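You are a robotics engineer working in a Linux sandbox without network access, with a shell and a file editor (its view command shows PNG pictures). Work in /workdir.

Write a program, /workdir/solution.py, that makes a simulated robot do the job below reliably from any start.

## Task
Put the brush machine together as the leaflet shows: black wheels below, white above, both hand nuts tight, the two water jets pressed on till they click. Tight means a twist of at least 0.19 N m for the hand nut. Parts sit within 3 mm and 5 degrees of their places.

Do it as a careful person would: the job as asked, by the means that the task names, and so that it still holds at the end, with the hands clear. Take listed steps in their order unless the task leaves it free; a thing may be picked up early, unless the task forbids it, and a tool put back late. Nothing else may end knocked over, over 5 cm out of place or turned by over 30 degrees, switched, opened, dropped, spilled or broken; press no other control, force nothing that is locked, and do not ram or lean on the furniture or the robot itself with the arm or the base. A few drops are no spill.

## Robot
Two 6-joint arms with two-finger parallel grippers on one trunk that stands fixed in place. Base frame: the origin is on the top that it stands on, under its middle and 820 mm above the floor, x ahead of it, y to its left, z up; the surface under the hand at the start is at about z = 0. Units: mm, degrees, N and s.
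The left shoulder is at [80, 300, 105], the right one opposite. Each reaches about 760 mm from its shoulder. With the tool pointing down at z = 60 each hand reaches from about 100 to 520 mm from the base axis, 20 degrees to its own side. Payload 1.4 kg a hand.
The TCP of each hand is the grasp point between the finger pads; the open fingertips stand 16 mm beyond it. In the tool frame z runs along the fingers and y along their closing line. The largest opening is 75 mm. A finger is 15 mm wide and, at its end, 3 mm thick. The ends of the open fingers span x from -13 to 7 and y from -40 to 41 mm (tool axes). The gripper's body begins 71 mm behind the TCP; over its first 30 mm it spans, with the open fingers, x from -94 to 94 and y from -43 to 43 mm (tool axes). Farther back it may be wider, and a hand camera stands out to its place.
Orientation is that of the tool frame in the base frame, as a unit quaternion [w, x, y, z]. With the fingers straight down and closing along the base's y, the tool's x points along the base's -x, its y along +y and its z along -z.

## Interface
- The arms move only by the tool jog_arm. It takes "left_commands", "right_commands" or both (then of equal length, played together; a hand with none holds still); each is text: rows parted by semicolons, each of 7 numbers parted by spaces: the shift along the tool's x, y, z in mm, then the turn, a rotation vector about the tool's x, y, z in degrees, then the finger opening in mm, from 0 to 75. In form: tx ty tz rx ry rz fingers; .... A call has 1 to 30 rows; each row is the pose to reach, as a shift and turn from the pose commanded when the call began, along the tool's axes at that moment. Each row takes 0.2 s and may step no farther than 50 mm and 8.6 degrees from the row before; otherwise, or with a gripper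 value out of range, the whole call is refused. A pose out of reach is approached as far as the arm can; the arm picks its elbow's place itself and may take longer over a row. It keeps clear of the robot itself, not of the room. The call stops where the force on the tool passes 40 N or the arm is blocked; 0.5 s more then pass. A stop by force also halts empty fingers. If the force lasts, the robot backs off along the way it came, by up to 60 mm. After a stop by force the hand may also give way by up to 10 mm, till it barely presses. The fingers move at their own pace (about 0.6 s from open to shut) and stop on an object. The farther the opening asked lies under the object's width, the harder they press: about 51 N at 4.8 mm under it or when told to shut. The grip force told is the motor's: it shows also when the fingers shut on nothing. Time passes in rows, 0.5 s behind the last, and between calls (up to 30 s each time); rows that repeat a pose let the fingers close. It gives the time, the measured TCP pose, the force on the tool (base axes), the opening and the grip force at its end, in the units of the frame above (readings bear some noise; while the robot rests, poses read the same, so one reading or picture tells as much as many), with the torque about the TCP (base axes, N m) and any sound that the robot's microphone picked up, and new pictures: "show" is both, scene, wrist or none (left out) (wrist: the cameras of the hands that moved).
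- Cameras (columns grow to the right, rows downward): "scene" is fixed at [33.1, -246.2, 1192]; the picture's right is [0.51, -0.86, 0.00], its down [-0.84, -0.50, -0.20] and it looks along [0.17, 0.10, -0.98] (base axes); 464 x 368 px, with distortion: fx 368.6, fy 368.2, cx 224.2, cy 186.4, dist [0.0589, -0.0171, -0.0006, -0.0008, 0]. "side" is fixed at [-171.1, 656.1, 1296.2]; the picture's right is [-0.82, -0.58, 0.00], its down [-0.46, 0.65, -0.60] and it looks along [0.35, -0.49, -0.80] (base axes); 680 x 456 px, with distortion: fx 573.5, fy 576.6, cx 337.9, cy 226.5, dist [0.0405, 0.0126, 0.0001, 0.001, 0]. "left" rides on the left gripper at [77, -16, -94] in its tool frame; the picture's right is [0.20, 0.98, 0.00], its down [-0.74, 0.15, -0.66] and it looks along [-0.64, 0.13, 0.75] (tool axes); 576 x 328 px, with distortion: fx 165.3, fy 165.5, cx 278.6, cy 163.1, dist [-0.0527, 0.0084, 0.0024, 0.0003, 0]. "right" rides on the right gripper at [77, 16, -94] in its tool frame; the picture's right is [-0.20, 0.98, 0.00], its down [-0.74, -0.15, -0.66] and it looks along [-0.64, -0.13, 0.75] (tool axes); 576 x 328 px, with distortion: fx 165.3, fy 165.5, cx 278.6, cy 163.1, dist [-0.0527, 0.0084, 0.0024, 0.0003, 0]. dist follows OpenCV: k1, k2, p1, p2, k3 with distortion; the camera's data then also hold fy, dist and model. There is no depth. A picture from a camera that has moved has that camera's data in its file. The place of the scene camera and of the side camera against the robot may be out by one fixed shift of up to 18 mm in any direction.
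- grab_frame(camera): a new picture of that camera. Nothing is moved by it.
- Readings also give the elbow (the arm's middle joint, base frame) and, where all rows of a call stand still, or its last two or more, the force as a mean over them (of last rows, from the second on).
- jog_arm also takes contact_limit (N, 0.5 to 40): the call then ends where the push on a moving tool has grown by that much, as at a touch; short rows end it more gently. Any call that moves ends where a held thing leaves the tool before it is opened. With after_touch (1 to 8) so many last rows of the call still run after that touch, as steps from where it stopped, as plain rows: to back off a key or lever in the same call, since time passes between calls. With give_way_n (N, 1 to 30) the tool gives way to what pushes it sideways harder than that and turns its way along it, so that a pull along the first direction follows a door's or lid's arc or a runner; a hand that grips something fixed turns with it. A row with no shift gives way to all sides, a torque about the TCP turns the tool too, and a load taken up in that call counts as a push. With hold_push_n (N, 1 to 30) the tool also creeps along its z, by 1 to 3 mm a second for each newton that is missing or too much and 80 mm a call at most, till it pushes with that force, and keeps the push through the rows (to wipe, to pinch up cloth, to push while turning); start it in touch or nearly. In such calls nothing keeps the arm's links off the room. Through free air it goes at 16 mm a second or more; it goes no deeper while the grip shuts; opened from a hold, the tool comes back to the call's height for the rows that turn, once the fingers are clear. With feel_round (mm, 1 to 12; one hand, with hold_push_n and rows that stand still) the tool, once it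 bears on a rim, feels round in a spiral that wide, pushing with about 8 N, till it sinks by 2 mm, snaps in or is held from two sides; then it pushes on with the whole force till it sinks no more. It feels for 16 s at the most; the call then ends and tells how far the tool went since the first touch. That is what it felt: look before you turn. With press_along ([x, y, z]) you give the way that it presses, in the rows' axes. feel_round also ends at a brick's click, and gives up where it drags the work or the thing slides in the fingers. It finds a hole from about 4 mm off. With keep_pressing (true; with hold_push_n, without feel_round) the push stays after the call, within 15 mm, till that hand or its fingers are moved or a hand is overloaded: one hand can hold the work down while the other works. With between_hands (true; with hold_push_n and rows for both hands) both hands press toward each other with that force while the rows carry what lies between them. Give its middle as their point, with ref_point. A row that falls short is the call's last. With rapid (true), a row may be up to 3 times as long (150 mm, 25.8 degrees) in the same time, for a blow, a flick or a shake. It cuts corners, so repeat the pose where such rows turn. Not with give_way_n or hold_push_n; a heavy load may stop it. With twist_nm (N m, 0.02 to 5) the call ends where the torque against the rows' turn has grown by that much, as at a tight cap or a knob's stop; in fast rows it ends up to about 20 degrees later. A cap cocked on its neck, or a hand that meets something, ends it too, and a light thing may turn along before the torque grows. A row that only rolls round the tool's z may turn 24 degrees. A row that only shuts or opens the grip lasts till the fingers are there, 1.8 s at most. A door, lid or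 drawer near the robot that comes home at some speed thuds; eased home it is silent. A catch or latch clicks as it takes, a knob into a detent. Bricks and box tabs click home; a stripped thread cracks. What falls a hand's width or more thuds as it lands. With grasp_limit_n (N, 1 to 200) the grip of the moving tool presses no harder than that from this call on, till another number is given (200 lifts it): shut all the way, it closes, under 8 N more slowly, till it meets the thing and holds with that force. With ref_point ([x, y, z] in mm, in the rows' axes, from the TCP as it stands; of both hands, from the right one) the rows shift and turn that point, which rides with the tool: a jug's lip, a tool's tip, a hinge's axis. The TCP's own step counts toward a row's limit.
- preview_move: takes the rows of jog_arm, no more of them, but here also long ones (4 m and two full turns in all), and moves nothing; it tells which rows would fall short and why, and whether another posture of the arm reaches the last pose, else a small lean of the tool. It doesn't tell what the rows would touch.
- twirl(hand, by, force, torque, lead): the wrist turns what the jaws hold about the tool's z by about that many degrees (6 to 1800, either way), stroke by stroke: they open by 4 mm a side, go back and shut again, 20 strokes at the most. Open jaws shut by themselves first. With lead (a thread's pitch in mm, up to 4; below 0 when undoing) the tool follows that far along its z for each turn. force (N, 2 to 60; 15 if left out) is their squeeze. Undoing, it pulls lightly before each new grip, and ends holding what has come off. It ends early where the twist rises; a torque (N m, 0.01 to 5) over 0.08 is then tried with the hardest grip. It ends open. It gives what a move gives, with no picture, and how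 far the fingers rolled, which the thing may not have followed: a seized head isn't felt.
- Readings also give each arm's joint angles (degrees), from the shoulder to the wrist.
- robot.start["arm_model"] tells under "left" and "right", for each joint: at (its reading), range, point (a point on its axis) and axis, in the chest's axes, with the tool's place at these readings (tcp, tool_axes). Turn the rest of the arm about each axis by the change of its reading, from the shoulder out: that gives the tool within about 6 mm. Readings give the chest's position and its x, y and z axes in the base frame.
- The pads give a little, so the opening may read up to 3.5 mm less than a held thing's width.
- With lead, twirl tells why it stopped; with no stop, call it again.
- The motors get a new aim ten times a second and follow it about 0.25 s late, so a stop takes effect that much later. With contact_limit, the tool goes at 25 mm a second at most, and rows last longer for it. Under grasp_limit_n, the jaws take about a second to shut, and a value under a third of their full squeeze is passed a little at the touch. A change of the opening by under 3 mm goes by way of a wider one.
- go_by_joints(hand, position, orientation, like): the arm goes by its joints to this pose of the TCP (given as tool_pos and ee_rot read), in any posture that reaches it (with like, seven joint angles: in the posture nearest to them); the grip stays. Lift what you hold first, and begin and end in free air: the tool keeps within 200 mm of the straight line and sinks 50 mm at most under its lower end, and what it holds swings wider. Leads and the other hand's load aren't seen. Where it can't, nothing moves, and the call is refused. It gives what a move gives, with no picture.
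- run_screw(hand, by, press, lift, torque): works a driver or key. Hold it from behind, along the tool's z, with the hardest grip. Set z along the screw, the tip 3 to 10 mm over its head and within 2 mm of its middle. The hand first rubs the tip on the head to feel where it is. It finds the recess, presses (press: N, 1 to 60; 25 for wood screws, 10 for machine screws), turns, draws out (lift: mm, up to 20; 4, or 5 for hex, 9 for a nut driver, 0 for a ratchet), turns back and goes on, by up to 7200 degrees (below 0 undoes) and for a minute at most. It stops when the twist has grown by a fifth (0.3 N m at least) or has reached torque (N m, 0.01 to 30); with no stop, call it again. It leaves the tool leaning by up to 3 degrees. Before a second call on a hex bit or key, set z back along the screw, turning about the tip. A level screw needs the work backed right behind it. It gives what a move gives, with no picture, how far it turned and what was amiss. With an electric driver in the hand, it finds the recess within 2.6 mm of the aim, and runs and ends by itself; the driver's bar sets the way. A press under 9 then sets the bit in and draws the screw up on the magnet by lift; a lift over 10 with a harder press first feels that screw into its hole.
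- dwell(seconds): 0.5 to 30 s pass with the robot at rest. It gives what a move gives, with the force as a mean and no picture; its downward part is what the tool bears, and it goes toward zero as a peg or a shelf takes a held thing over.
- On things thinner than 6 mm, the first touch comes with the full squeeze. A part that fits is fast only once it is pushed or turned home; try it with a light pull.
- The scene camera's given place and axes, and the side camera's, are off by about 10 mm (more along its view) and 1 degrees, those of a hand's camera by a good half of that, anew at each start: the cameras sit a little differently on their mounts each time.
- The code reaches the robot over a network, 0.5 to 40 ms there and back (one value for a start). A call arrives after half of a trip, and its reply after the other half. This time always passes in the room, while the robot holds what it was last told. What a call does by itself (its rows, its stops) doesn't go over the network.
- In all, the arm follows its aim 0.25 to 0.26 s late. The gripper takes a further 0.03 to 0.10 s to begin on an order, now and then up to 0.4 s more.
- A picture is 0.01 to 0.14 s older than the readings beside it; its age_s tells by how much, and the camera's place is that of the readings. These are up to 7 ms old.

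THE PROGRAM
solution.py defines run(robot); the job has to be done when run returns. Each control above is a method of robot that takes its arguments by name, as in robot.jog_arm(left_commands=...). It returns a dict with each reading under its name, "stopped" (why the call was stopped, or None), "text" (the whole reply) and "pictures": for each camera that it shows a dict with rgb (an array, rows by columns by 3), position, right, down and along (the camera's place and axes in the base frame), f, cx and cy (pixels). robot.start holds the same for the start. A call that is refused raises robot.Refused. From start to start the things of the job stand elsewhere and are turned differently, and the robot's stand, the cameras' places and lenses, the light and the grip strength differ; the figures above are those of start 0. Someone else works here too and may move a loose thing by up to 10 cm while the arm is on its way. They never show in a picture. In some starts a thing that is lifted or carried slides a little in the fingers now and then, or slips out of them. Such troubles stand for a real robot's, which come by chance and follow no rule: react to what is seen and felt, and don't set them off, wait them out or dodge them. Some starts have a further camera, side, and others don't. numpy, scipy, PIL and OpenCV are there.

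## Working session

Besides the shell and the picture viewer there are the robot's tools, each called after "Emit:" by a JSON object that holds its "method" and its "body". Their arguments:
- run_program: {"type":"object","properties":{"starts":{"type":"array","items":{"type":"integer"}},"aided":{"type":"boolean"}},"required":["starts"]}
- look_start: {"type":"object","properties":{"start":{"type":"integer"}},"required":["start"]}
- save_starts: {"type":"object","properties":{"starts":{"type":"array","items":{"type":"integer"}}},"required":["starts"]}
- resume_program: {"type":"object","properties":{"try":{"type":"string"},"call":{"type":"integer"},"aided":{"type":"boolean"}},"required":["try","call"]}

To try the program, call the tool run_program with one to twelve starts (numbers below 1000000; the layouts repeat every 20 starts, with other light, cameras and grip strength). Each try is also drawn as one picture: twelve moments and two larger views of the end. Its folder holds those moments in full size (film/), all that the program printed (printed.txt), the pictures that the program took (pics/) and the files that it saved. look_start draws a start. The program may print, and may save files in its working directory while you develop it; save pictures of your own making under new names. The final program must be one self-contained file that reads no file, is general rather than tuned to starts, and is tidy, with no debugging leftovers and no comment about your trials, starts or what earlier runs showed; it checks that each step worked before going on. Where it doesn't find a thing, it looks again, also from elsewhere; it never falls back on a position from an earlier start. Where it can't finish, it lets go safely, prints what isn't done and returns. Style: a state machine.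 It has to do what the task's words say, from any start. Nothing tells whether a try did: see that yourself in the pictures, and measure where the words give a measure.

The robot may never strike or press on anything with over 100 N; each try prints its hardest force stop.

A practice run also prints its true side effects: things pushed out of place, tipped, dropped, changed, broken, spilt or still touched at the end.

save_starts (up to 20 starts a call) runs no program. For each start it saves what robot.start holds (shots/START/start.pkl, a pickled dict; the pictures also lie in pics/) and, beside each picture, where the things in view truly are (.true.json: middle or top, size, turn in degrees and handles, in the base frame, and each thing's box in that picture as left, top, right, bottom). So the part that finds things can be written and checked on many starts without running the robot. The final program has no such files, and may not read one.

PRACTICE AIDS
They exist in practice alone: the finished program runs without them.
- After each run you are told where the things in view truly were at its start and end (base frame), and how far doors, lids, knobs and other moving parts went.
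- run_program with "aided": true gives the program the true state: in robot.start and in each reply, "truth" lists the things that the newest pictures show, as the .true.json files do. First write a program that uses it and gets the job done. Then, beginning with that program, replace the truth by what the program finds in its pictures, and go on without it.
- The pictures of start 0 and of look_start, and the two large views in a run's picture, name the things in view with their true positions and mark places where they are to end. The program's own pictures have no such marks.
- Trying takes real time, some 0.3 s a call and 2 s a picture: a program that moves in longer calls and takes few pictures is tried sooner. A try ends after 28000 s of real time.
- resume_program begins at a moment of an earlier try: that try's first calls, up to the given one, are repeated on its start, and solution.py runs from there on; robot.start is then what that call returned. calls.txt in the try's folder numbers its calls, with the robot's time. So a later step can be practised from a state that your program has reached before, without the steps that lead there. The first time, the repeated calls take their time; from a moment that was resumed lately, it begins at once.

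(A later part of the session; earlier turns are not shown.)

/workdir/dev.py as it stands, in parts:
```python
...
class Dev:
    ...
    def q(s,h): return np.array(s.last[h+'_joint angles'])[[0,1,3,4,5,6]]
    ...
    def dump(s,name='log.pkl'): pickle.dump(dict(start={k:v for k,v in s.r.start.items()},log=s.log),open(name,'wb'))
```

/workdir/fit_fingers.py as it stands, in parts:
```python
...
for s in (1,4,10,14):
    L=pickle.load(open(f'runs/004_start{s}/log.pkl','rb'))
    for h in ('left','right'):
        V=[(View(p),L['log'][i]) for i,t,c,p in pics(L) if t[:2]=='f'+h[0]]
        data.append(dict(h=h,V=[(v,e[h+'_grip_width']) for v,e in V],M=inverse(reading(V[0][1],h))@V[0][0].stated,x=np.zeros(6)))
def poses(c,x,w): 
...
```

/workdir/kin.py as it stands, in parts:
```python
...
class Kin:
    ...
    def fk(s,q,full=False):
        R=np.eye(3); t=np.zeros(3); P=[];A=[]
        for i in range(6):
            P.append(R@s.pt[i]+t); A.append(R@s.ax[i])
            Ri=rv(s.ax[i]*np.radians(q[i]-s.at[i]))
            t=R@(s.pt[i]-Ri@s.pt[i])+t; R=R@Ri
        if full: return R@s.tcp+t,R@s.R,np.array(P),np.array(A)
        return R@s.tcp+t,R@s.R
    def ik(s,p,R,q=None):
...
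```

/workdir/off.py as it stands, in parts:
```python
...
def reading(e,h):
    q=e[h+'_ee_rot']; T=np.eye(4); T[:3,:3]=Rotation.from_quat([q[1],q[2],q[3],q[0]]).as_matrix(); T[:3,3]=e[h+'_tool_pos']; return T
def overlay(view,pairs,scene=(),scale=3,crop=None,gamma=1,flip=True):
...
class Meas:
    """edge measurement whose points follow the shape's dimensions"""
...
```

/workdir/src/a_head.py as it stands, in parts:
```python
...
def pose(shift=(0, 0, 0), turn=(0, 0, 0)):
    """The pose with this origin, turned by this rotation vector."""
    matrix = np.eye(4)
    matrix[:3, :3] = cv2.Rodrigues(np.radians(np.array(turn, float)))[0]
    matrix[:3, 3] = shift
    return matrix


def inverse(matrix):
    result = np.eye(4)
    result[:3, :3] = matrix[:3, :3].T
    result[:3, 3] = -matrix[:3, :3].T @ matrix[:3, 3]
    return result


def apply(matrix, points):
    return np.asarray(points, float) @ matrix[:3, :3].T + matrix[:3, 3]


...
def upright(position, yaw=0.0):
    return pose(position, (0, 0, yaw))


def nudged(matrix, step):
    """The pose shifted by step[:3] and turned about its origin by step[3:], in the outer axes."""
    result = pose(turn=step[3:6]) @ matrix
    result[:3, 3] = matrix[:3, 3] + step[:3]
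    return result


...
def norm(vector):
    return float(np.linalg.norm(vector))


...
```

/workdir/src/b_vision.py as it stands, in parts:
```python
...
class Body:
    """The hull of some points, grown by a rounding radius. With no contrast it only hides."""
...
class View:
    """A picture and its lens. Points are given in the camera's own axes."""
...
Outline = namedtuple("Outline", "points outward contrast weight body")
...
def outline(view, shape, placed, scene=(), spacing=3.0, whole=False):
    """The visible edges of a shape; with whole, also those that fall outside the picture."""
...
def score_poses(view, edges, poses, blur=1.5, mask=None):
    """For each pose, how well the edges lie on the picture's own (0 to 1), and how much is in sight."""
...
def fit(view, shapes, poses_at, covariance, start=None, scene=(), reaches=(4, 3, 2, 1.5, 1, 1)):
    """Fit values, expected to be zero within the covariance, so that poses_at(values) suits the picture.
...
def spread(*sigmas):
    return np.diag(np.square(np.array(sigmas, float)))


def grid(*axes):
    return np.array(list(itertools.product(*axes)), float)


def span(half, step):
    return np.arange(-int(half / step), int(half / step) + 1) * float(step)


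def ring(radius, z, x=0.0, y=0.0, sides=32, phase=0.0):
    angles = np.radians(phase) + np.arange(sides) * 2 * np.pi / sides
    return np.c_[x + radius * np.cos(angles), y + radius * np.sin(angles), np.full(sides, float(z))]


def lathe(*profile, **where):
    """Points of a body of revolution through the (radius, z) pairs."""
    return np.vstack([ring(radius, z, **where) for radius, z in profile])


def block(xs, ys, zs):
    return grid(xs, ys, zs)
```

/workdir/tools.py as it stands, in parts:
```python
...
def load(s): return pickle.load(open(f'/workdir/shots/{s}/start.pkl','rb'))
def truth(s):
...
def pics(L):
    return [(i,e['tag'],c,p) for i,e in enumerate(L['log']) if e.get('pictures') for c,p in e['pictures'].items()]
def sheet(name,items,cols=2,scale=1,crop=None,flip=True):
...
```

```bash
cd /workdir; cat > models.py <<'EOF'
from off import *
D0=dict(
 top=83,mx=355.5,xf=-85,xb=85,hy=140,rho=4,sy=75,col_r=11,col_h=18,sh_r=6,step=107,tip_r=5,
 nx=-77,ny=30,hex_r=10.5,hex_h=9,pin_r=4,pin_h=24,
 px0=66,px1=82,py0=111,py1=125,ph=50,
 w_r=37,w_z0=1,w_z1=23,hub_r=17,bore_r=6.5,
 sp_r=14,sp_bore=7,d_r=22.5,d_bore=7,
 j_r=8.8,j_z=17,j_r2=3.5,j_r0=8.8,
 n_R=15,n_r=5,n_z0=7,n_z1=21,n_core=15.5,
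 s_x=40,s_y=22,s_h=18,b_x=36,b_y=18,
 g_y=120,g_z=106,g_t=3,
 p_x=56,p_y=122,p_hole=12.5,p_f=1.5,f_x=42,f_y=24,f_h=8,p_in=2)
def finger(sg):
    f=lambda P:np.array(P,float)*[1,sg,1]
    kink=[(3.6,.9,-10.4),(3.6,6.6,-10.4),(-29.3,0,-10.4),(-19.6,4,-10.4)]
    tip=[(3.6,0,15.2),(3.6,2.3,15.2),(1.1,0,16),(1.1,1.8,16),(-8.6,0,15.8),(-8.6,1.8,15.8)]
    root=[(3.6,4.5,-50),(3.6,23.1,-50),(-60,0,-49.2),(-60,8,-49.2)]
    return [Body(f(tip+kink),'dark',2),Body(f(kink+root),'dark'),Body(f(root+[(4,4,-72),(4,24,-72),(-90,0,-72),(-90,24,-72)]))]
FING=[finger(1),finger(-1)]
RAIL=[Body(block((-95,5),(-62,62),(-135,-62)))]
def hand(C,w): return [(FING[0],C@pose((0,w/2,0))),(FING[1],C@pose((0,-w/2,0))),(RAIL,C)]
def flat(P,c,w=1): return Body(P,c,w,solid=False)
def machine(d):
    r=d['rho']; H=213-d['top']
    B=[Body(block(np.linspace(d['xf']+r,d['xb']-r,8),np.linspace(-d['hy']+r,d['hy']-r,12),(-r,-d['top']+17+r)),'teal',1,r)]
    for sg in (1,-1):
        w=dict(y=sg*d['sy'])
        B+=[Body(lathe((d['col_r'],0),(d['col_r'],d['col_h']-1),(d['col_r']-1,d['col_h']),**w),'any',.5),Body(lathe((d['sh_r'],d['col_h']),(d['sh_r'],d['step']),**w),'any',.5),Body(lathe((d['tip_r'],d['step']),(d['tip_r'],H-1),(d['tip_r']-1,H),**w),'any',1)]
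        w=dict(x=d['nx'],y=sg*d['ny'])
        B+=[Body(lathe((d['hex_r'],0),(d['hex_r'],d['hex_h']),sides=6,**w),'orange',1.5),Body(lathe((d['pin_r'],d['hex_h']),(d['pin_r'],d['pin_h']-.8),(d['pin_r']-.8,d['pin_h']),**w),'orange',1.5)]
        B+=[Body(block((d['px0'],d['px1']),(sg*d['py0'],sg*d['py1']),(0,d['ph'])),'any',1)]
    return B
def wheel(d,black):
    return [Body(lathe((d['w_r'],d['w_z0']),(d['w_r'],d['w_z1'])),'dark' if black else 'any',.7),Body(lathe((d['hub_r'],d['w_z1']),(d['hub_r'],33.9))),flat(ring(d['hub_r'],34),'light',1),flat(ring(d['bore_r'],34),'dark',2)]
def spacer(d): return [Body(lathe((d['sp_r']-.7,.7),(d['sp_r']-.7,13.3)),'red',1.5,.7),flat(ring(d['sp_bore'],14),'dark',.5)]
def disc(d): return [Body(lathe((d['d_r'],0),(d['d_r'],9))),flat(ring(d['d_r'],9),'any',1),flat(ring(d['d_bore'],9),'any',.5)]
def jet(d): return [Body(lathe((d['j_r0'],0),(d['j_r'],d['j_z']),(d['j_r2'],30)),'orange',1.5)]
def nut(d):
    B=[Body(lathe((d['n_core'],d['n_z0']),(d['n_core'],d['n_z1']),sides=12),'blue',1.5)]
    for k in range(6):
        a=np.radians(60*k); c,s=np.cos(a),np.sin(a)
        B.append(Body(np.vstack([lathe((d['n_r'],d['n_z0']),(d['n_r'],d['n_z1']),x=d['n_R']*c,y=d['n_R']*s,sides=16),lathe((10,d['n_z0']),(10,d['n_z1']),x=4*c,y=4*s,sides=16)]),'blue',1.5))
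    return B
def sole(d): return [Body(block((-d['s_x']+1.5,d['s_x']-1.5),(-d['s_y']+1.5,d['s_y']-1.5),(1.5,d['s_h']-1.5)),'yellow',1,1.5),Body(block((-d['b_x'],d['b_x']),(-d['b_y'],d['b_y']),(d['s_h'],36)),'red',.5)]
def guard(d): return [Body(block((-d['g_t'],d['g_t']),np.linspace(-d['g_y'],d['g_y'],13),(d['g_z'],115)),'dark'),Body(block((-1.5,1.5),np.linspace(-d['g_y'],d['g_y'],13),(0,114)),'blue',1,solid=False)]
def pan(d):
    ys=np.linspace(-d['p_y'],d['p_y'],13)
    B=[Body(block((-d['p_x'],d['p_x']),ys,(0,17)),'any',1,solid=False),flat(block((-d['p_x']+d['p_in'],d['p_x']-d['p_in']),ys*(1-d['p_in']/122),(17,)),'dark',.7)]
    B+=[flat(ring(d['p_hole'],d['p_f'],y=sg*d['sy']),'any',1.5) for sg in (1,-1)]
    B+=[flat(block((-d['f_x'],d['f_x']),(-d['f_y'],d['f_y']),(d['f_h'],)),'light',.7)]
    B+=[Body(block((sg*d['p_x'],sg*(d['p_x']-2)),(-d['p_y'],d['p_y']),(0,17))) for sg in (1,-1)]+[Body(block((-d['p_x'],d['p_x']),(sg*d['p_y'],sg*(d['p_y']-2)),(0,17))) for sg in (1,-1)]
    return B
MAKE={'brush machine base':machine,'splash pan':pan,'sole brush':sole,'splash guard':guard,'black brush wheel':lambda d:wheel(d,1),'white brush wheel':lambda d:wheel(d,0),'spacer ring':spacer,'clamp disc':disc,'hand nut':nut,'water jet':jet}
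def place(t,d):
    if t['name'].startswith('brush m'): return upright((d['mx'],t['centre'][1],d['top']),t['yaw']+90)
    return upright((*t['centre'][:2],12),t['yaw']+(0 if t['name']=='hand nut' else 90))
MOUNT={(1,'left'):[-7.91,3.62,11.39,-0.35,0.19,0.47],(1,'right'):[5.36,-0.51,-9.69,0.42,-0.55,-0.16],(4,'left'):[-0.45,0.9,-2.5,-0.68,0.23,0.44],(4,'right'):[3.53,3.26,-0.43,-0.28,-0.01,0.29],(10,'left'):[-7.21,4.09,5.31,-0.85,0.07,0.2],(10,'right'):[-0.46,0.71,-4.81,-0.25,0.19,-0.16],(14,'left'):[7.6,-1.95,-5.71,0.25,-0.03,-0.12],(14,'right'):[-0.6,-1.49,4.18,-0.48,-0.36,0.51]}
EOF
cat > init_cams.py <<'EOF'
from models import *
d=dict(D0); SH={k:f(d) for k,f in MAKE.items()}
out=[]
for s in (1,4,10,14):
    L=pickle.load(open(f'runs/004_start{s}/log.pkl','rb')); TH=truth(s); last={}
    for i,t,h,p in pics(L):
        if t[0]=='f': continue
        e=L['log'][i]; v=View(p); T=reading(e,h); M=nudged(inverse(T)@v.stated,np.array(MOUNT[s,h])); C=inverse(M); sc=hand(C,e[h+'_grip_width'])
        th=[x for x in TH if norm(np.array(x['centre'])-v.stated[:3,3])<(520 if x['name'][:2]=='br' else 400)]
        if len(th)<2 and t[:2]!='lb': continue
        W=[place(x,d) for x in th]; S=[SH[x['name']] for x in th]
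        cam=lambda x:inverse(T@pose(x[:3],x[3:])@M)
        x0=last.get(h,np.zeros(6)); c0=cam(x0)
        E=[outline(v,a,c0@w,sc,6) for a,w in zip(S,W)]
        E=Outline(*(np.concatenate(c) for c in zip(*[q._replace(points=apply(w,q.points),outward=q.outward@w[:3,:3].T) for q,w in zip(E,W)])))
        if len(E.points)<30: continue
        best=x0.copy()
        for half,st,bl in ((6 if h not in last else 2,1,2.5),):
            G=grid([0],[0],[0],span(half,st),span(half,st),span(half,st))+best
            best=G[score_poses(v,E,np.array([cam(g) for g in G]),bl)[0].argmax()]
        F=fit(v,S,lambda x:[cam(x)@w for w in W],spread(6,6,6,3,3,3),best,sc,(6,5,4,3,2,2,1.5,1))
        last[h]=F.values; print(s,t,F.values,'%.2f'%(F.support@F.counts/F.counts.sum()),int(F.counts.sum()),flush=True)
        out.append(dict(s=s,t=t,h=h,p=p,e=e,T=T,M=M,th=th,x=F.values))
pickle.dump(out,open('tmp/cams.pkl','wb'))
EOF
time python3 init_cams.py > tmp/o.txt; grep -E '^(1|4) ' tmp/o.txt
```

```text
1 sv1 [-3.88 -0.41 -9.87 -1.27 -2.42  6.63] 0.82 392
1 sv2 [ 0.89 -1.91 -4.29 -2.27 -3.96  7.13] 0.84 621
1 sv3 [ 1.48 -2.45 -7.66 -1.36 -3.92  6.97] 0.72 703
1 sv4 [-1.55 -0.96 -7.15 -2.24 -3.39  6.97] 0.73 638
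1 sv5 [ 3.24 -2.96 -8.6  -1.86 -3.78  7.28] 0.77 605
1 b0 [ 2.07  2.7  -8.64 -1.9  -3.08  7.46] 0.80 652
1 b1 [  2.35   2.3  -10.39  -2.79  -2.14   7.48] 0.73 449
1 b2 [ -3.49   4.47 -10.24  -0.61  -2.51   6.64] 0.87 437
1 b3 [-1.16  3.03 -4.77 -2.76  1.31  8.47] 0.83 269
1 b4 [ 1.77  8.53 -8.47 -2.65 -0.51  7.87] 0.81 297
1 b5 [  3.55   7.65 -12.67  -2.2   -2.17   7.19] 0.77 273
1 b6 [ 4.38  7.86 -9.4  -2.58  0.24  7.85] 0.77 290
1 b7 [-3.11  8.42 -3.    0.02 -3.04  6.25] 0.90 159
1 b8 [ 0.64  9.82 -8.89 -2.37 -1.17  7.69] 0.79 363
1 b9 [ 5.47  8.74 -8.97 -2.96 -1.16  7.94] 0.79 380
1 b10 [ 6.73 10.14 -8.88 -2.11 -0.97  7.79] 0.71 383
1 b11 [ 1.76 10.57 -9.66 -2.58 -0.64  8.02] 0.70 380
1 m1 [ 2.84  9.   -5.62 -1.81 -1.26  7.2 ] 0.78 277
1 lv1 [ 7.36  0.08 -4.37  2.68 -1.42 -0.27] 0.82 527
1 lv2 [ 4.47 -0.31 -0.24  2.87 -1.15 -0.35] 0.81 541
1 lv3 [ 4.84  0.75 -2.47  3.05 -1.39 -0.26] 0.72 689
1 lv4 [ 4.24 -0.44 -0.96  2.   -0.56 -0.63] 0.77 610
1 lv5 [ 4.73 -2.11  0.3   1.4  -0.42 -0.48] 0.83 615
1 lv6 [ 6.78  0.51 -0.76  1.29  1.02 -0.7 ] 0.80 451
1 lm1 [ 9.31  1.9   2.17  0.83 -1.86 -0.37] 0.73 469
1 lb1 [10.91  1.02 -0.68  0.87 -1.41 -0.14] 0.80 263
1 lb2 [ 1.38  2.19 -3.74  1.98  3.22  0.37] 0.61 286
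4 sv1 [ 4.2  -0.16 -0.6  -1.86  0.59 -3.99] 0.83 557
4 sv2 [ 5.2   3.05 -0.94 -1.53  0.09 -4.2 ] 0.84 657
4 sv3 [ 5.68  3.47 -0.18 -1.54  0.28 -3.66] 0.73 761
4 sv4 [ 8.11  2.45 -0.59 -1.31  0.64 -3.48] 0.69 670
4 sv5 [ 3.79 -0.48 -2.14 -1.05  0.93 -3.84] 0.73 647
4 b0 [ 5.02 -0.85 -2.23 -1.13  0.72 -4.01] 0.79 507
4 b1 [ 6.68 -3.89 -4.09 -1.08  0.65 -4.21] 0.75 414
4 b2 [ 2.24 -0.58 -2.45 -1.2   0.46 -4.09] 0.81 456
4 b3 [ 2.67 -4.72 -3.69 -0.75  2.25 -5.01] 0.80 370
4 b4 [ 0.6  -3.22 -2.87  0.2   1.54 -4.38] 0.85 319
4 b5 [ 4.57 -3.62 -4.75  0.12  1.39 -4.07] 0.76 246
4 b6 [ 2.92 -3.63 -2.17  0.04  1.84 -5.17] 0.80 280
4 b7 [ 3.67 -1.44  2.16 -0.69  0.22 -4.17] 0.85 161
4 b8 [ 1.58 -1.89 -1.87  0.12  1.5  -4.26] 0.80 360
4 b9 [ 4.3  -3.42 -2.12 -0.03  0.91 -4.37] 0.78 410
4 b10 [ 6.8  -3.95  1.93  0.62  0.38 -5.22] 0.73 425
4 b11 [ 3.5  -5.46 -1.23  0.27  1.63 -4.43] 0.66 394
4 m1 [ 6.49 -5.17 -0.58  0.35  1.92 -4.57] 0.72 277
4 lv1 [ 4.25  2.42 -4.29  0.14 -0.3  -3.67] 0.82 477
4 lv2 [ 4.5   0.86 -2.01 -0.33 -0.81 -3.44] 0.87 547
4 lv3 [ 3.7   0.01 -2.44 -0.27  0.34 -4.05] 0.74 588
4 lv4 [ 3.83  1.14 -2.06 -0.44 -0.27 -3.58] 0.80 577
4 lv5 [ 4.2  -0.22 -1.56 -1.23 -0.71 -3.25] 0.80 650
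4 lv6 [ 2.7  -0.71 -2.86 -0.17 -1.25 -3.45] 0.81 494
4 lm1 [ 9.71  2.67  0.29 -2.11 -1.82 -3.12] 0.75 560
4 lb1 [10.81  2.73 -1.17 -1.18 -0.19 -2.84] 0.78 240
4 lb2 [10.68  0.92 -1.95 -1.84 -0.5  -2.33] 0.70 271
real	0m23.537s
user	0m23.015s
sys	0m0.472s
```

```bash
cd /workdir; cat > ba_dims.py <<'EOF'
from models import *
data=pickle.load(open('tmp/cams.pkl','rb'))
d=dict(D0); 
if len(sys.argv)>1: d.update(pickle.load(open('tmp/dims.pkl','rb')))
keys=list(d); n=len(keys)
def sig(S): return np.concatenate([b.points.ravel() for b in S]+[[b.rounding for b in S]])
for c in data: c['v']=View(c['p']); c['C']=inverse(c['M']); c['sc']=hand(c['C'],c['e'][c['h']+'_grip_width'])
for reach in ((3,3,2,2,1.5,1.5,1,1) if len(sys.argv)==1 else (2,1.5,1.5,1,1,1)):
    SH={k:f(d) for k,f in MAKE.items()}
    VAR={k:[(i,S) for i,q in enumerate(keys) for S in [f({**d,q:d[q]+.01})] if np.abs(sig(S)-sig(SH[k])).max()>0 or (k[:2]=='br' and q in('mx','top'))] for k,f in MAKE.items()}
    H=np.zeros((n,n)); g=np.zeros(n); keep=[]; al=[]
    for c in data:
        cam=lambda x:inverse(c['T']@pose(x[:3],x[3:])@c['M']); c0=cam(c['x']); cv=[cam(c['x']+.01*e) for e in np.eye(6)]
        pairs=[(SH[t['name']],c0@place(t,d)) for t in c['th']]; m_=len(pairs); N=n+6+3*m_; Hh=np.zeros((N,N)); gg=np.zeros(N)
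        for k,t in enumerate(c['th']):
            S,T=pairs[k]; m=Meas(c['v'],S,T,pairs[:k]+pairs[k+1:]+c['sc'],reach)
            if not m.ok: continue
            r=m.res(S,T); J=np.zeros((len(r),N)); W=place(t,d)
            for i,Sv in VAR[t['name']]: J[:,i]=r-m.res(Sv,c0@place(t,{**d,keys[i]:d[keys[i]]+.01}))
            for i in range(6): J[:,n+i]=r-m.res(S,cv[i]@W)
            for i,a in enumerate((0,1,5)): J[:,n+6+3*k+i]=r-m.res(S,c0@nudged(W,np.eye(6)[a]*.01))
            J/=.01; w=m.w/(1+(r/(.7*reach))**2)**2/.5; Hh+=J.T@(J*w[:,None]); gg+=J.T@(w*r); al.append(r)
        Hh[n:,n:]+=np.diag(np.r_[[8]*3,[4]*3,[.4,.4,.3]*m_]**-2.); gg[n:n+6]-=c['x']/np.r_[[8]*3,[4]*3]**2
        B=np.linalg.inv(Hh[n:,n:]); H+=Hh[:n,:n]-Hh[:n,n:]@B@Hh[n:,:n]; g+=gg[:n]-Hh[:n,n:]@B@gg[n:]; keep.append((B,Hh[n:,:n],gg[n:])); c['cov']=B[:6,:6]
    x=np.array([d[k]-D0[k] for k in keys]); H+=np.eye(n)/9; st=np.linalg.solve(H,g-x/9)
    for i,k in enumerate(keys): d[k]+=st[i]
    for c,(B,A,gl) in zip(data,keep): c['x']=c['x']+(B@(gl-A@st))[:6]
    print(reach,np.median(np.abs(np.concatenate(al))),flush=True)
print({k:round(float(v),1) for k,v in d.items()})
pickle.dump(d,open('tmp/dims.pkl','wb')); pickle.dump([{k:v for k,v in c.items() if k not in('v','sc','C')} for c in data],open('tmp/cams.pkl','wb'))
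EOF
cat > show_cams.py <<'EOF'
from models import *
data=pickle.load(open('tmp/cams.pkl','rb')); d=pickle.load(open('tmp/dims.pkl','rb')); SH={k:f(d) for k,f in MAKE.items()}
it=[]
for a in sys.argv[1:]:
    s,t=a.split(':'); c=[c for c in data if c['s']==int(s) and c['t']==t][0]; x=c['x']; c0=inverse(c['T']@pose(x[:3],x[3:])@c['M'])
    it.append((a,overlay(View(c['p']),[(SH[t['name']],c0@place(t,d)) for t in c['th']],hand(inverse(c['M']),75),2.2,(100,0,470,200))))
sheet('a.png',it,2,1,flip=False)
EOF
time python3 ba_dims.py; python3 show_cams.py 4:b4 4:b9 4:sv5 4:lv3 4:lv5 4:sv3
```

```text
3 0.6436100064861422
3 0.4674307888045161
2 0.4117728671325174
2 0.38214735258380356
1.5 0.3742729133575221
1.5 0.36306005259385127
1 0.35752155682312203
1 0.34952003824004835
{'top': 81.8, 'mx': 354.1, 'xf': -87.4, 'xb': 87.7, 'hy': 140.1, 'rho': 8.3, 'sy': 74.9, 'col_r': 11.9, 'col_h': 18.2, 'sh_r': 5.8, 'step': 106.1, 'tip_r': 4.2, 'nx': -75.7, 'ny': 32.0, 'hex_r': 8.5, 'hex_h': 7.9, 'pin_r': 3.6, 'pin_h': 20.5, 'px0': 66.0, 'px1': 81.6, 'py0': 107.4, 'py1': 124.4, 'ph': 49.2, 'w_r': 37.8, 'w_z0': 1.7, 'w_z1': 22.8, 'hub_r': 18.0, 'bore_r': 6.3, 'sp_r': 13.6, 'sp_bore': 7.9, 'd_r': 23.0, 'd_bore': 7.2, 'j_r': 8.6, 'j_z': 18.6, 'j_r2': 3.8, 'j_r0': 8.2, 'n_R': 12.9, 'n_r': 6.4, 'n_z0': 8.5, 'n_z1': 22.3, 'n_core': 16.9, 's_x': 38.6, 's_y': 21.8, 's_h': 19.8, 'b_x': 36.7, 'b_y': 18.6, 'g_y': 119.8, 'g_z': 103.4, 'g_t': 1.1, 'p_x': 54.5, 'p_y': 121.4, 'p_hole': 11.6, 'p_f': 2.3, 'f_x': 43.8, 'f_y': 25.6, 'f_h': 13.3, 'p_in': 2.2}
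real	0m37.489s
user	1m9.951s
sys	0m2.903s
```

View /workdir/tmp/a.png

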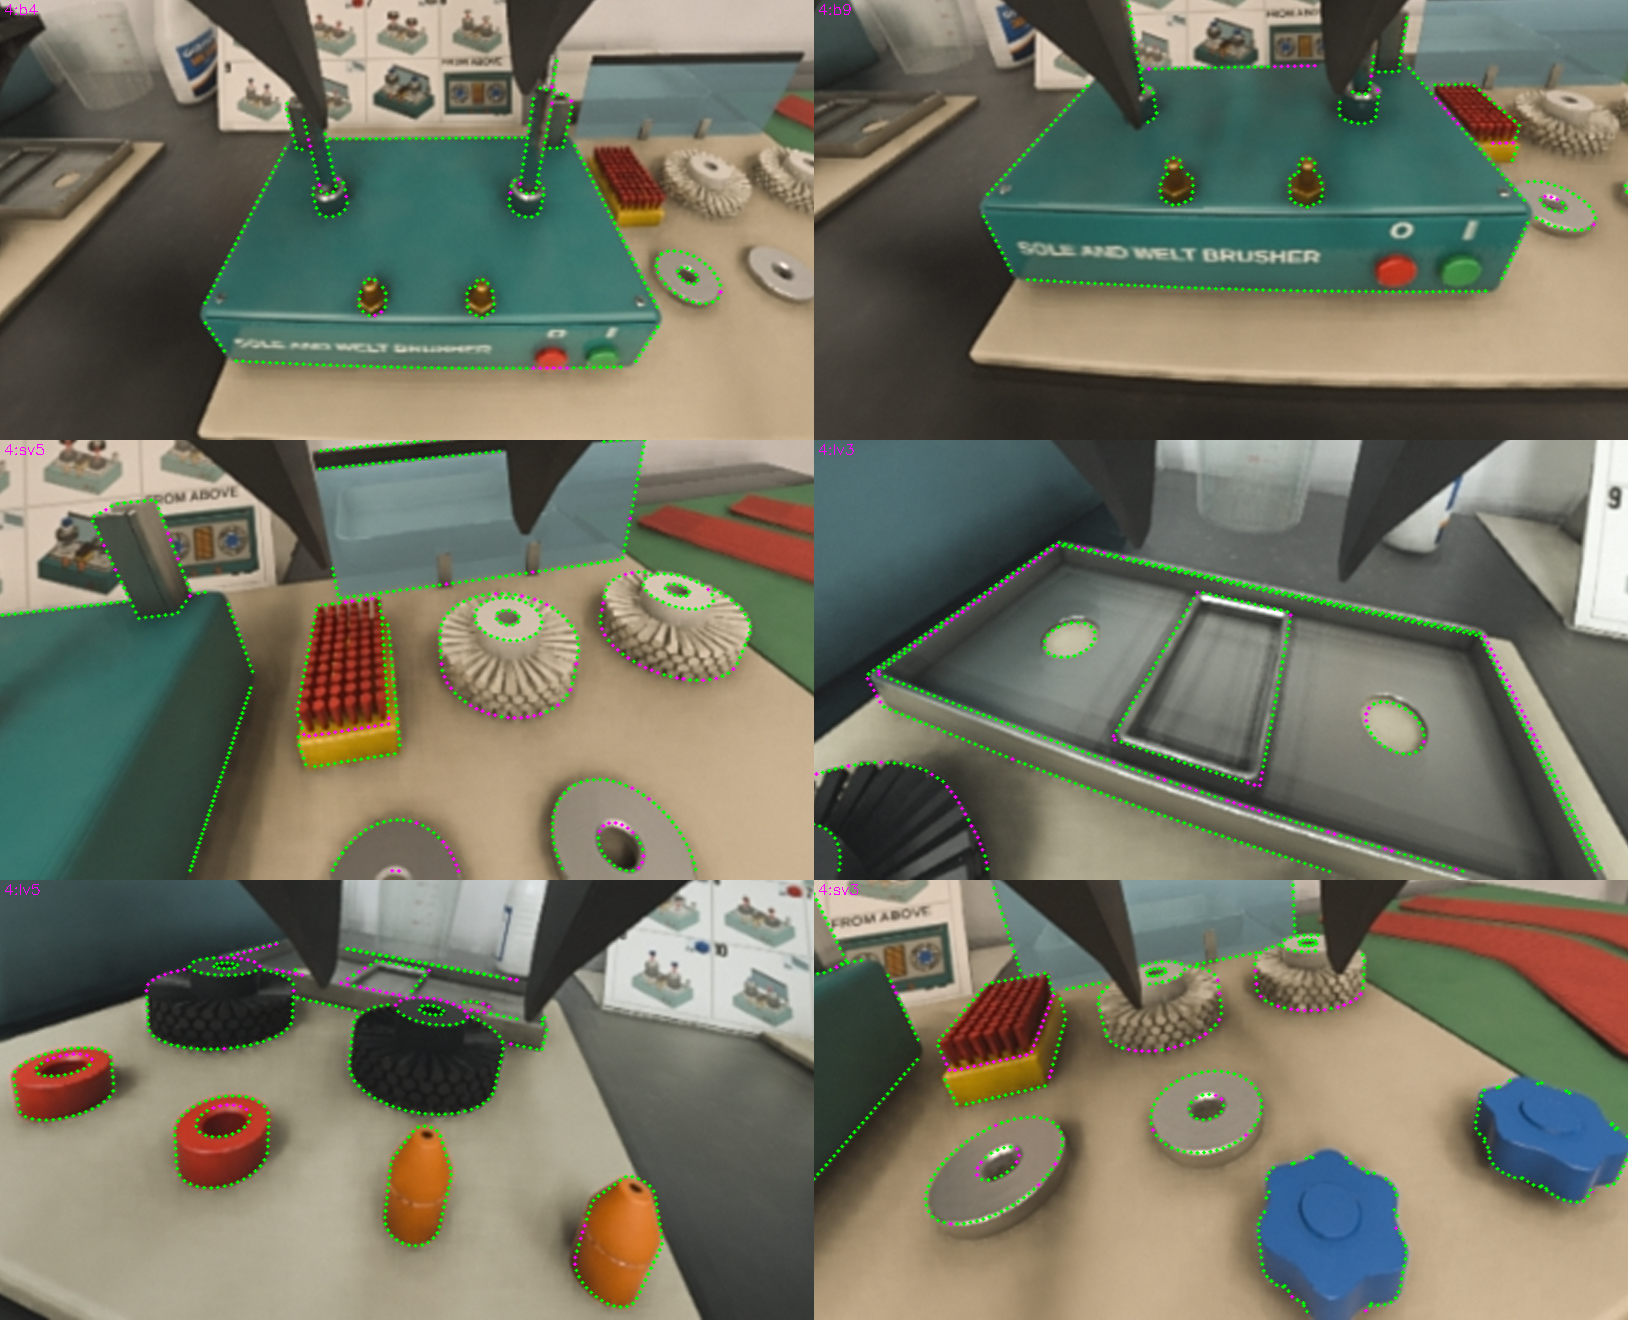

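```bash
cd /workdir; sed -i "s/(-r,-d\['top'\]+17+r)/(-r,-d['top']+d['bot']+r)/; s/ top=83,/ bot=13,top=83,/" models.py; python3 - <<'EOF'
import pickle
d=pickle.load(open('/workdir/tmp/dims.pkl','rb')); d.update(bot=13,rho=5,f_h=10); pickle.dump(d,open('/workdir/tmp/dims.pkl','wb'))
EOF
python3 ba_dims.py 1 | tail -2
cat > armerr.py <<'EOF'
from models import *
from kin import Kin
data=pickle.load(open('tmp/cams.pkl','rb'))
def feats(K,c):
    q=np.array(c['e'][c['h']+'_joint angles'])[[0,1,3,4,5,6]]; p,R,P,A=K.fk(q,True)
    J=np.vstack([np.radians(np.cross(A,p-P)).T,A.T]); Rt=c['T'][:3,:3]; J=np.vstack([Rt.T@J[:3],Rt.T@J[3:]])
    ms=[(1,1.4,(P[1]+P[2])/2),(2,1.0,(P[2]+P[3])/2),(3,.45,P[4]),(5,.7,P[5]+R[:,2]*45)]
    tau=np.array([sum(A[j]@np.cross((x-P[j])/1000,[0,0,-9.8*m]) for k,m,x in ms if k>=j) for j in range(6)])
    qc,_=K.ik(*c['e']['cmd'][c['h']],q)
    return J,tau,q-qc
for mode in ('off','off+sag','off+sag+tcp','off+sag+tcp+dir','off+sag+tcp+base'):
  print(mode); tot=[]
  for s in (1,4,10,14):
    for h in ('right','left'):
        K=Kin(load(s),h); cs=[c for c in data if c['s']==s and c['h']==h and c['t'] not in('lb2',)]
        A=[];b=[];Ws=[]
        for c in cs:
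            J,tau,dq=feats(K,c); cols=[J]; sg=[2]*5+[4]
            if 'sag' in mode: cols.append((J*tau)[:,1:5]); sg+=[.2,.2,1,1]
            if 'tcp' in mode: cols.append(np.eye(6)); sg+=[2,2,2,.3,.3,.3]
            if 'dir' in mode: cols.append(J*dq); sg+=[.5]*6
            if 'base' in mode:
                Rt=c['T'][:3,:3]; r=c['T'][:3,3]-K.pt[0]; B=np.zeros((6,6)); B[:3,:3]=Rt.T; B[3:,3:]=Rt.T; B[:3,3:]=Rt.T@np.radians(np.cross(np.eye(3),r)).T; cols.append(B); sg+=[3,3,3,.5,.5,.5]
            A.append(np.hstack(cols)); b.append(c['x']); Ws.append(np.linalg.inv(c['cov']*4+np.diag([.5]*3+[.15]*3)**2))
        H=sum(a.T@w@a for a,w in zip(A,Ws))+np.diag(np.array(sg,float)**-2); x=np.linalg.solve(H,sum(a.T@w@y for a,w,y in zip(A,Ws,b)))
        r=np.array([y-a@x for a,y in zip(A,b)]); tot.append(r)
        if mode in('off+sag+tcp',): print(' ',s,h,x,'\n      rms',r.std(0))
        if mode=='off+sag+tcp' and s==4 and h=='right':
            for c,q in zip(cs,r): print('     ',c['t'],q,np.sqrt(np.diag(c['cov'])),feats(K,c)[1][1:5])
  print('  total',np.vstack(tot).std(0),np.median(np.abs(np.vstack(tot)),0)*1.48)
EOF
python3 armerr.py
```

```text
1 0.3556053215930316
{'bot': 14.9, 'top': 82.0, 'mx': 353.7, 'xf': -86.6, 'xb': 86.9, 'hy': 139.7, 'rho': 7.1, 'sy': 75.1, 'col_r': 11.9, 'col_h': 18.4, 'sh_r': 5.8, 'step': 105.9, 'tip_r': 4.2, 'nx': -75.7, 'ny': 32.1, 'hex_r': 8.5, 'hex_h': 7.8, 'pin_r': 3.6, 'pin_h': 20.5, 'px0': 66.0, 'px1': 81.4, 'py0': 107.3, 'py1': 124.5, 'ph': 49.7, 'w_r': 37.9, 'w_z0': 1.7, 'w_z1': 22.8, 'hub_r': 18.0, 'bore_r': 6.2, 'sp_r': 13.6, 'sp_bore': 7.8, 'd_r': 23.1, 'd_bore': 7.4, 'j_r': 8.7, 'j_z': 18.7, 'j_r2': 3.9, 'j_r0': 8.2, 'n_R': 13.0, 'n_r': 6.5, 'n_z0': 8.6, 'n_z1': 22.4, 'n_core': 17.0, 's_x': 38.7, 's_y': 21.8, 's_h': 20.1, 'b_x':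 36.7, 'b_y': 18.7, 'g_y': 119.9, 'g_z': 103.4, 'g_t': 1.1, 'p_x': 54.7, 'p_y': 121.4, 'p_hole': 11.5, 'p_f': 2.3, 'f_x': 43.9, 'f_y': 25.6, 'f_h': 13.3, 'p_in': 2.4}
off
  total [2.1  3.47 2.38 0.5  0.33 0.23] [1.85 2.63 1.96 0.57 0.53 0.25]
off+sag
  total [1.82 3.22 1.66 0.55 0.29 0.22] [1.72 2.54 1.02 0.63 0.42 0.21]
off+sag+tcp
  1 right [-0.64 -1.3  -1.18 -1.69 -2.85  6.59  0.15  0.09  1.14  0.48 10.67 -4.81 -2.83  0.53 -0.15  0.12] 
      rms [1.7  4.44 1.12 0.34 0.23 0.18]
  1 left [-0.76 -1.34 -0.61 -0.27 -1.95 -0.05  0.11  0.23  0.62  1.31  2.41  0.82  0.72  0.37 -0.07 -0.01] 
      rms [1.63 0.6  1.36 0.69 0.18 0.13]
  4 right [-0.49 -0.48 -1.4   0.97 -0.96 -4.8   0.05  0.35  0.51  0.38 -0.31  3.13  0.05  0.22 -0.38 -0.07] 
      rms [1.22 1.69 1.12 0.41 0.35 0.2 ]
      sv1 [-2.44  0.54  0.71 -0.51  0.43 -0.04] [0.29 0.39 0.26 0.09 0.08 0.06] [4.56 4.74 0.89 0.11]
      sv2 [-0.57  2.35 -0.81 -0.5  -0.02 -0.21] [0.29 0.4  0.35 0.11 0.1  0.08] [4.95 4.5  0.45 0.03]
      sv3 [-0.76  1.6   1.06 -0.41  0.1   0.16] [0.17 0.21 0.2  0.07 0.06 0.06] [4.37 4.77 0.76 0.11]
      sv4 [ 0.16  2.36  0.47 -0.52  0.02  0.45] [0.17 0.22 0.26 0.08 0.06 0.06] [2.52 4.94 1.01 0.04]
      sv5 [-1.09 -1.11 -0.66 -0.08 -0.29  0.25] [0.22 0.26 0.18 0.08 0.09 0.07] [5.3  4.81 0.74 0.06]
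      b0 [ 1.21 -0.34 -0.57 -0.15 -0.33  0.04] [0.39 0.41 0.29 0.07 0.1  0.07] [3.56 4.37 0.73 0.03]
      b1 [ 0.97  0.07 -0.65  0.02 -0.22 -0.08] [0.47 0.48 0.3  0.09 0.12 0.09] [ 3.64  4.44  0.82 -0.  ]
      b2 [ 0.01 -1.44  0.5   0.26  0.15 -0.19] [0.42 0.45 0.34 0.1  0.11 0.09] [3.65 4.45 0.8  0.17]
      b3 [-0.41  2.33 -0.81 -0.46  0.69 -0.1 ] [0.3  0.48 0.25 0.09 0.07 0.09] [ 3.64  4.42  0.77 -0.19]
      b4 [ 1.24  0.41  0.23  0.5  -0.32 -0.08] [0.7  0.69 0.31 0.15 0.16 0.17] [ 3.44  4.2   0.6  -0.08]
      b5 [ 1.99 -1.28 -1.29  0.45 -0.44 -0.19] [0.43 0.47 0.32 0.14 0.06 0.18] [ 4.81  4.6   0.91 -0.01]
      b6 [ 3.13  1.12 -1.5  -0.13 -0.46 -0.1 ] [0.54 0.46 0.42 0.19 0.1  0.26] [ 5.27  4.43  0.8  -0.18]
      b7 [ 0.4  -2.73  3.19  0.34  0.47 -0.47] [0.8  0.58 1.35 0.25 0.23 0.26] [4.86 4.59 0.86 0.2 ]
      b8 [ 1.44 -0.73  0.36  0.13 -0.29 -0.34] [0.65 0.54 0.33 0.13 0.14 0.14] [ 2.97  4.32  0.75 -0.04]
      b9 [ 0.61 -0.58  0.48  0.25 -0.37 -0.17] [0.49 0.5  0.29 0.1  0.13 0.1 ] [ 2.44  4.69  0.67 -0.09]
      b10 [ 0.45 -0.59  1.19  0.09 -0.72 -0.21] [0.36 0.51 0.31 0.12 0.11 0.1 ] [ 0.65  5.01  0.94 -0.19]
      b11 [ 0.12 -2.03  1.31  0.69 -0.21 -0.02] [0.39 0.46 0.29 0.09 0.07 0.11] [ 3.44  4.87  0.83 -0.07]
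      m1 [ 0.92 -3.68  1.18  0.82 -0.02 -0.17] [0.34 0.38 0.27 0.09 0.12 0.09] [ 6.95  4.9   0.83 -0.02]
  4 left [ 0.08 -1.06 -0.72 -0.22  1.26  3.47  0.1   0.2   0.55  1.43  3.7  -0.61 -0.21  0.16 -0.23 -0.01] 
      rms [1.2  0.42 0.71 0.54 0.28 0.13]
  10 right [ 0.4  -1.14 -0.63 -1.08  1.67  2.98  0.11  0.12  0.11  0.12  7.98  1.89 -3.36  0.31 -0.12 -0.02] 
      rms [1.98 3.66 1.96 0.43 0.29 0.21]
  10 left [-0.49 -1.15 -0.61  0.   -0.98  1.84  0.09  0.14  0.87  0.96  3.1   0.57  0.87  0.26 -0.17 -0.02] 
      rms [1.59 0.55 0.75 0.47 0.24 0.12]
  14 right [ 0.03 -1.09 -0.19 -1.14  0.37 -0.56  0.08  0.21  0.16  0.27  4.55  1.83 -3.68  0.37 -0.32 -0.04] 
      rms [1.65 1.78 2.73 0.55 0.27 0.2 ]
  14 left [-0.35 -2.01  0.4  -1.06 -0.44  5.01  0.16  0.09  0.81  1.12  3.09  1.4  -1.35  0.21 -0.15 -0.05] 
      rms [1.2  1.4  0.67 0.58 0.27 0.19]
  total [1.59 2.68 1.63 0.49 0.28 0.19] [1.62 2.13 1.06 0.58 0.3  0.22]
off+sag+tcp+dir
  total [1.44 2.53 1.58 0.47 0.29 0.21] [1.38 2.29 0.93 0.5  0.29 0.2 ]
off+sag+tcp+base
  total [0.96 0.8  1.05 0.27 0.27 0.18] [0.79 0.62 0.45 0.19 0.22 0.18]
```

```bash
cd /workdir; cat > armerr2.py <<'EOF'
from models import *
from kin import Kin
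from scipy.optimize import minimize
data=pickle.load(open('tmp/cams.pkl','rb'))
def feats(K,c):
    q=np.array(c['e'][c['h']+'_joint angles'])[[0,1,3,4,5,6]]; p,R,P,A=K.fk(q,True)
    J=np.vstack([np.radians(np.cross(A,p-P)).T,A.T]); Rt=c['T'][:3,:3]; J=np.vstack([Rt.T@J[:3],Rt.T@J[3:]])
    ms=[(1,1.4,(P[1]+P[2])/2),(2,1.0,(P[2]+P[3])/2),(3,.45,P[4]),(5,.7,P[5]+R[:,2]*45)]
    tau=np.array([sum(A[j]@np.cross((x-P[j])/1000,[0,0,-9.8*m]) for k,m,x in ms if k>=j) for j in range(6)])
    r=c['T'][:3,3]-K.pt[0]; B=np.zeros((6,6)); B[:3,:3]=Rt.T; B[3:,3:]=Rt.T; B[:3,3:]=Rt.T@np.radians(np.cross(np.eye(3),r)).T
    ln=np.zeros((6,3)); 
    for i,(a,b) in enumerate(((1,2),(2,3),(3,4))): ln[:3,i]=Rt.T@(P[b]-P[a])/norm(P[b]-P[a])
    qc,_=K.ik(*c['e']['cmd'][c['h']],q)
    return np.hstack([J,(J*tau)[:,1:5],np.eye(6),B,ln,J*np.tanh((q-qc)*3)])
sets=[]
for s in (1,4,10,14):
    for h in ('right','left'):
        K=Kin(load(s),h); cs=[c for c in data if c['s']==s and c['h']==h and c['t'] not in('lb2',)]
        sets.append((np.vstack([feats(K,c) for c in cs]),np.concatenate([c['x'] for c in cs]),[c['cov'] for c in cs]))
from scipy.linalg import block_diag
names='j123 j45 j6 sag23 sag45 tcp_t tcp_r base_t base_r len dir123 dir456 n_t n_r k'.split()
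def sg(p): return np.r_[[p[0]]*3,[p[1]]*2,p[2],[p[3]]*2,[p[4]]*2,[p[5]]*3,[p[6]]*3,[p[7]]*3,[p[8]]*3,[p[9]]*3,[p[10]]*3,[p[11]]*3]
def nll(l):
    p=np.exp(l); t=0
    for A,b,cv in sets:
        S=A@np.diag(sg(p)**2)@A.T+block_diag(*[c*p[14]+np.diag([p[12]]*3+[p[13]]*3)**2 for c in cv]); t+=np.linalg.slogdet(S)[1]+b@np.linalg.solve(S,b)
    return t
r=minimize(nll,np.log([1,1.5,4,.1,.5,2,.3,3,.5,1,.1,.1,.5,.15,3]),method='L-BFGS-B'); p=np.exp(r.x); print({n:round(float(x),2) for n,x in zip(names,p)})
for A,b,cv in sets:
    N=block_diag(*[c*p[14]+np.diag([p[12]]*3+[p[13]]*3)**2 for c in cv]); P=np.diag(sg(p)**2); x=P@A.T@np.linalg.solve(A@P@A.T+N,b); print(x[:6],x[6:10],x[10:16],'\n   ',x[16:22],x[22:25],x[25:],(b-A@x).reshape(-1,6).std(0))
EOF
OMP_NUM_THREADS=1 python3 armerr2.py
```

```text
{'j123': 0.36, 'j45': 1.44, 'j6': 3.79, 'sag23': 0.06, 'sag45': 0.59, 'tcp_t': 2.78, 'tcp_r': 0.09, 'base_t': 3.61, 'base_r': 0.76, 'len': 0.31, 'dir123': 0.09, 'dir456': 0.09, 'n_t': 0.11, 'n_r': 0.07, 'k': 3.43}
[-0.18 -0.33 -0.25 -2.24 -2.91  6.48] [0.06 0.07 0.33 0.4 ] [ 2.85 -0.39 -3.64  0.11 -0.03  0.  ] 
    [-9.29 -5.32 -1.41 -0.26 -0.54 -0.74] [ 0.1   0.36 -0.09] [0.17 0.01 0.01 0.06 0.1  0.09] [1.09 1.06 0.63 0.23 0.29 0.14]
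[-0.12  0.44  0.23 -0.09 -2.51  0.15] [0.06 0.04 0.35 0.11] [ 4.5   1.48 -0.18  0.03  0.01 -0.  ] 
    [ 3.28  1.89 -1.62 -0.05 -1.73  0.53] [0.08 0.05 0.06] [ 0.09  0.02  0.04  0.04 -0.    0.03] [0.77 0.59 0.73 0.33 0.31 0.1 ]
[-0.03 -0.    0.05  0.89 -0.74 -4.55] [0.07 0.06 0.41 0.95] [ 3.1   1.29 -1.3   0.04  0.01 -0.  ] 
    [ 4.55  0.86 -1.46  0.03 -0.99 -0.14] [-0.07  0.13 -0.07] [0.19 0.05 0.01 0.03 0.1  0.09] [0.9  0.38 0.75 0.08 0.31 0.1 ]
[ 0.01  0.58  0.14 -0.36  0.75  3.49] [ 0.06  0.03  0.4  -0.01] [ 5.32 -0.1  -0.81 -0.03 -0.05 -0.  ] 
    [ 2.4   0.89 -0.92 -0.1  -1.66 -0.04] [ 0.05 -0.02 -0.05] [0.12 0.01 0.02 0.01 0.04 0.04] [0.69 0.21 0.22 0.15 0.25 0.09]
[ 0.06 -0.08 -0.31 -1.68  1.79  2.88] [0.07 0.05 0.44 0.99] [ 2.26  0.48 -0.87  0.08  0.06  0.  ] 
    [-8.28  1.69 -1.31  0.07 -0.91  0.22] [-0.02  0.29 -0.03] [0.15 0.02 0.01 0.04 0.1  0.08] [0.88 0.48 0.8  0.13 0.24 0.09]
[-0.05  0.17 -0.02 -0.03 -1.33  2.06] [ 0.04  0.01  0.45 -0.02] [ 5.21  0.25 -0.6  -0.01 -0.03 -0.  ] 
    [ 2.18  2.85 -0.63 -0.06 -1.01  0.21] [ 0.08  0.03 -0.04] [ 0.14  0.03  0.04  0.04 -0.01  0.05] [0.62 0.37 0.58 0.24 0.29 0.14]
[ 0.04 -0.36  0.04 -1.07  0.64 -0.42] [0.07 0.06 0.16 0.64] [ 3.3  -0.83 -3.41  0.09 -0.02  0.  ] 
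    [-2.48  2.34 -2.7  -0.03 -0.72  0.14] [-0.04 -0.02 -0.12] [ 0.15  0.03 -0.03  0.11  0.12  0.15] [0.83 0.98 1.9  0.35 0.22 0.16]
[-0.06  0.41  0.25 -0.9  -0.79  5.2 ] [0.03 0.03 0.16 0.38] [ 4.1   0.02 -2.04 -0.    0.   -0.  ] 
    [-0.93  3.44 -1.17 -0.11 -1.45  0.26] [ 0.09 -0.06  0.04] [ 0.06 -0.04  0.03  0.11  0.03  0.1 ] [0.65 0.28 0.41 0.25 0.29 0.22]
```

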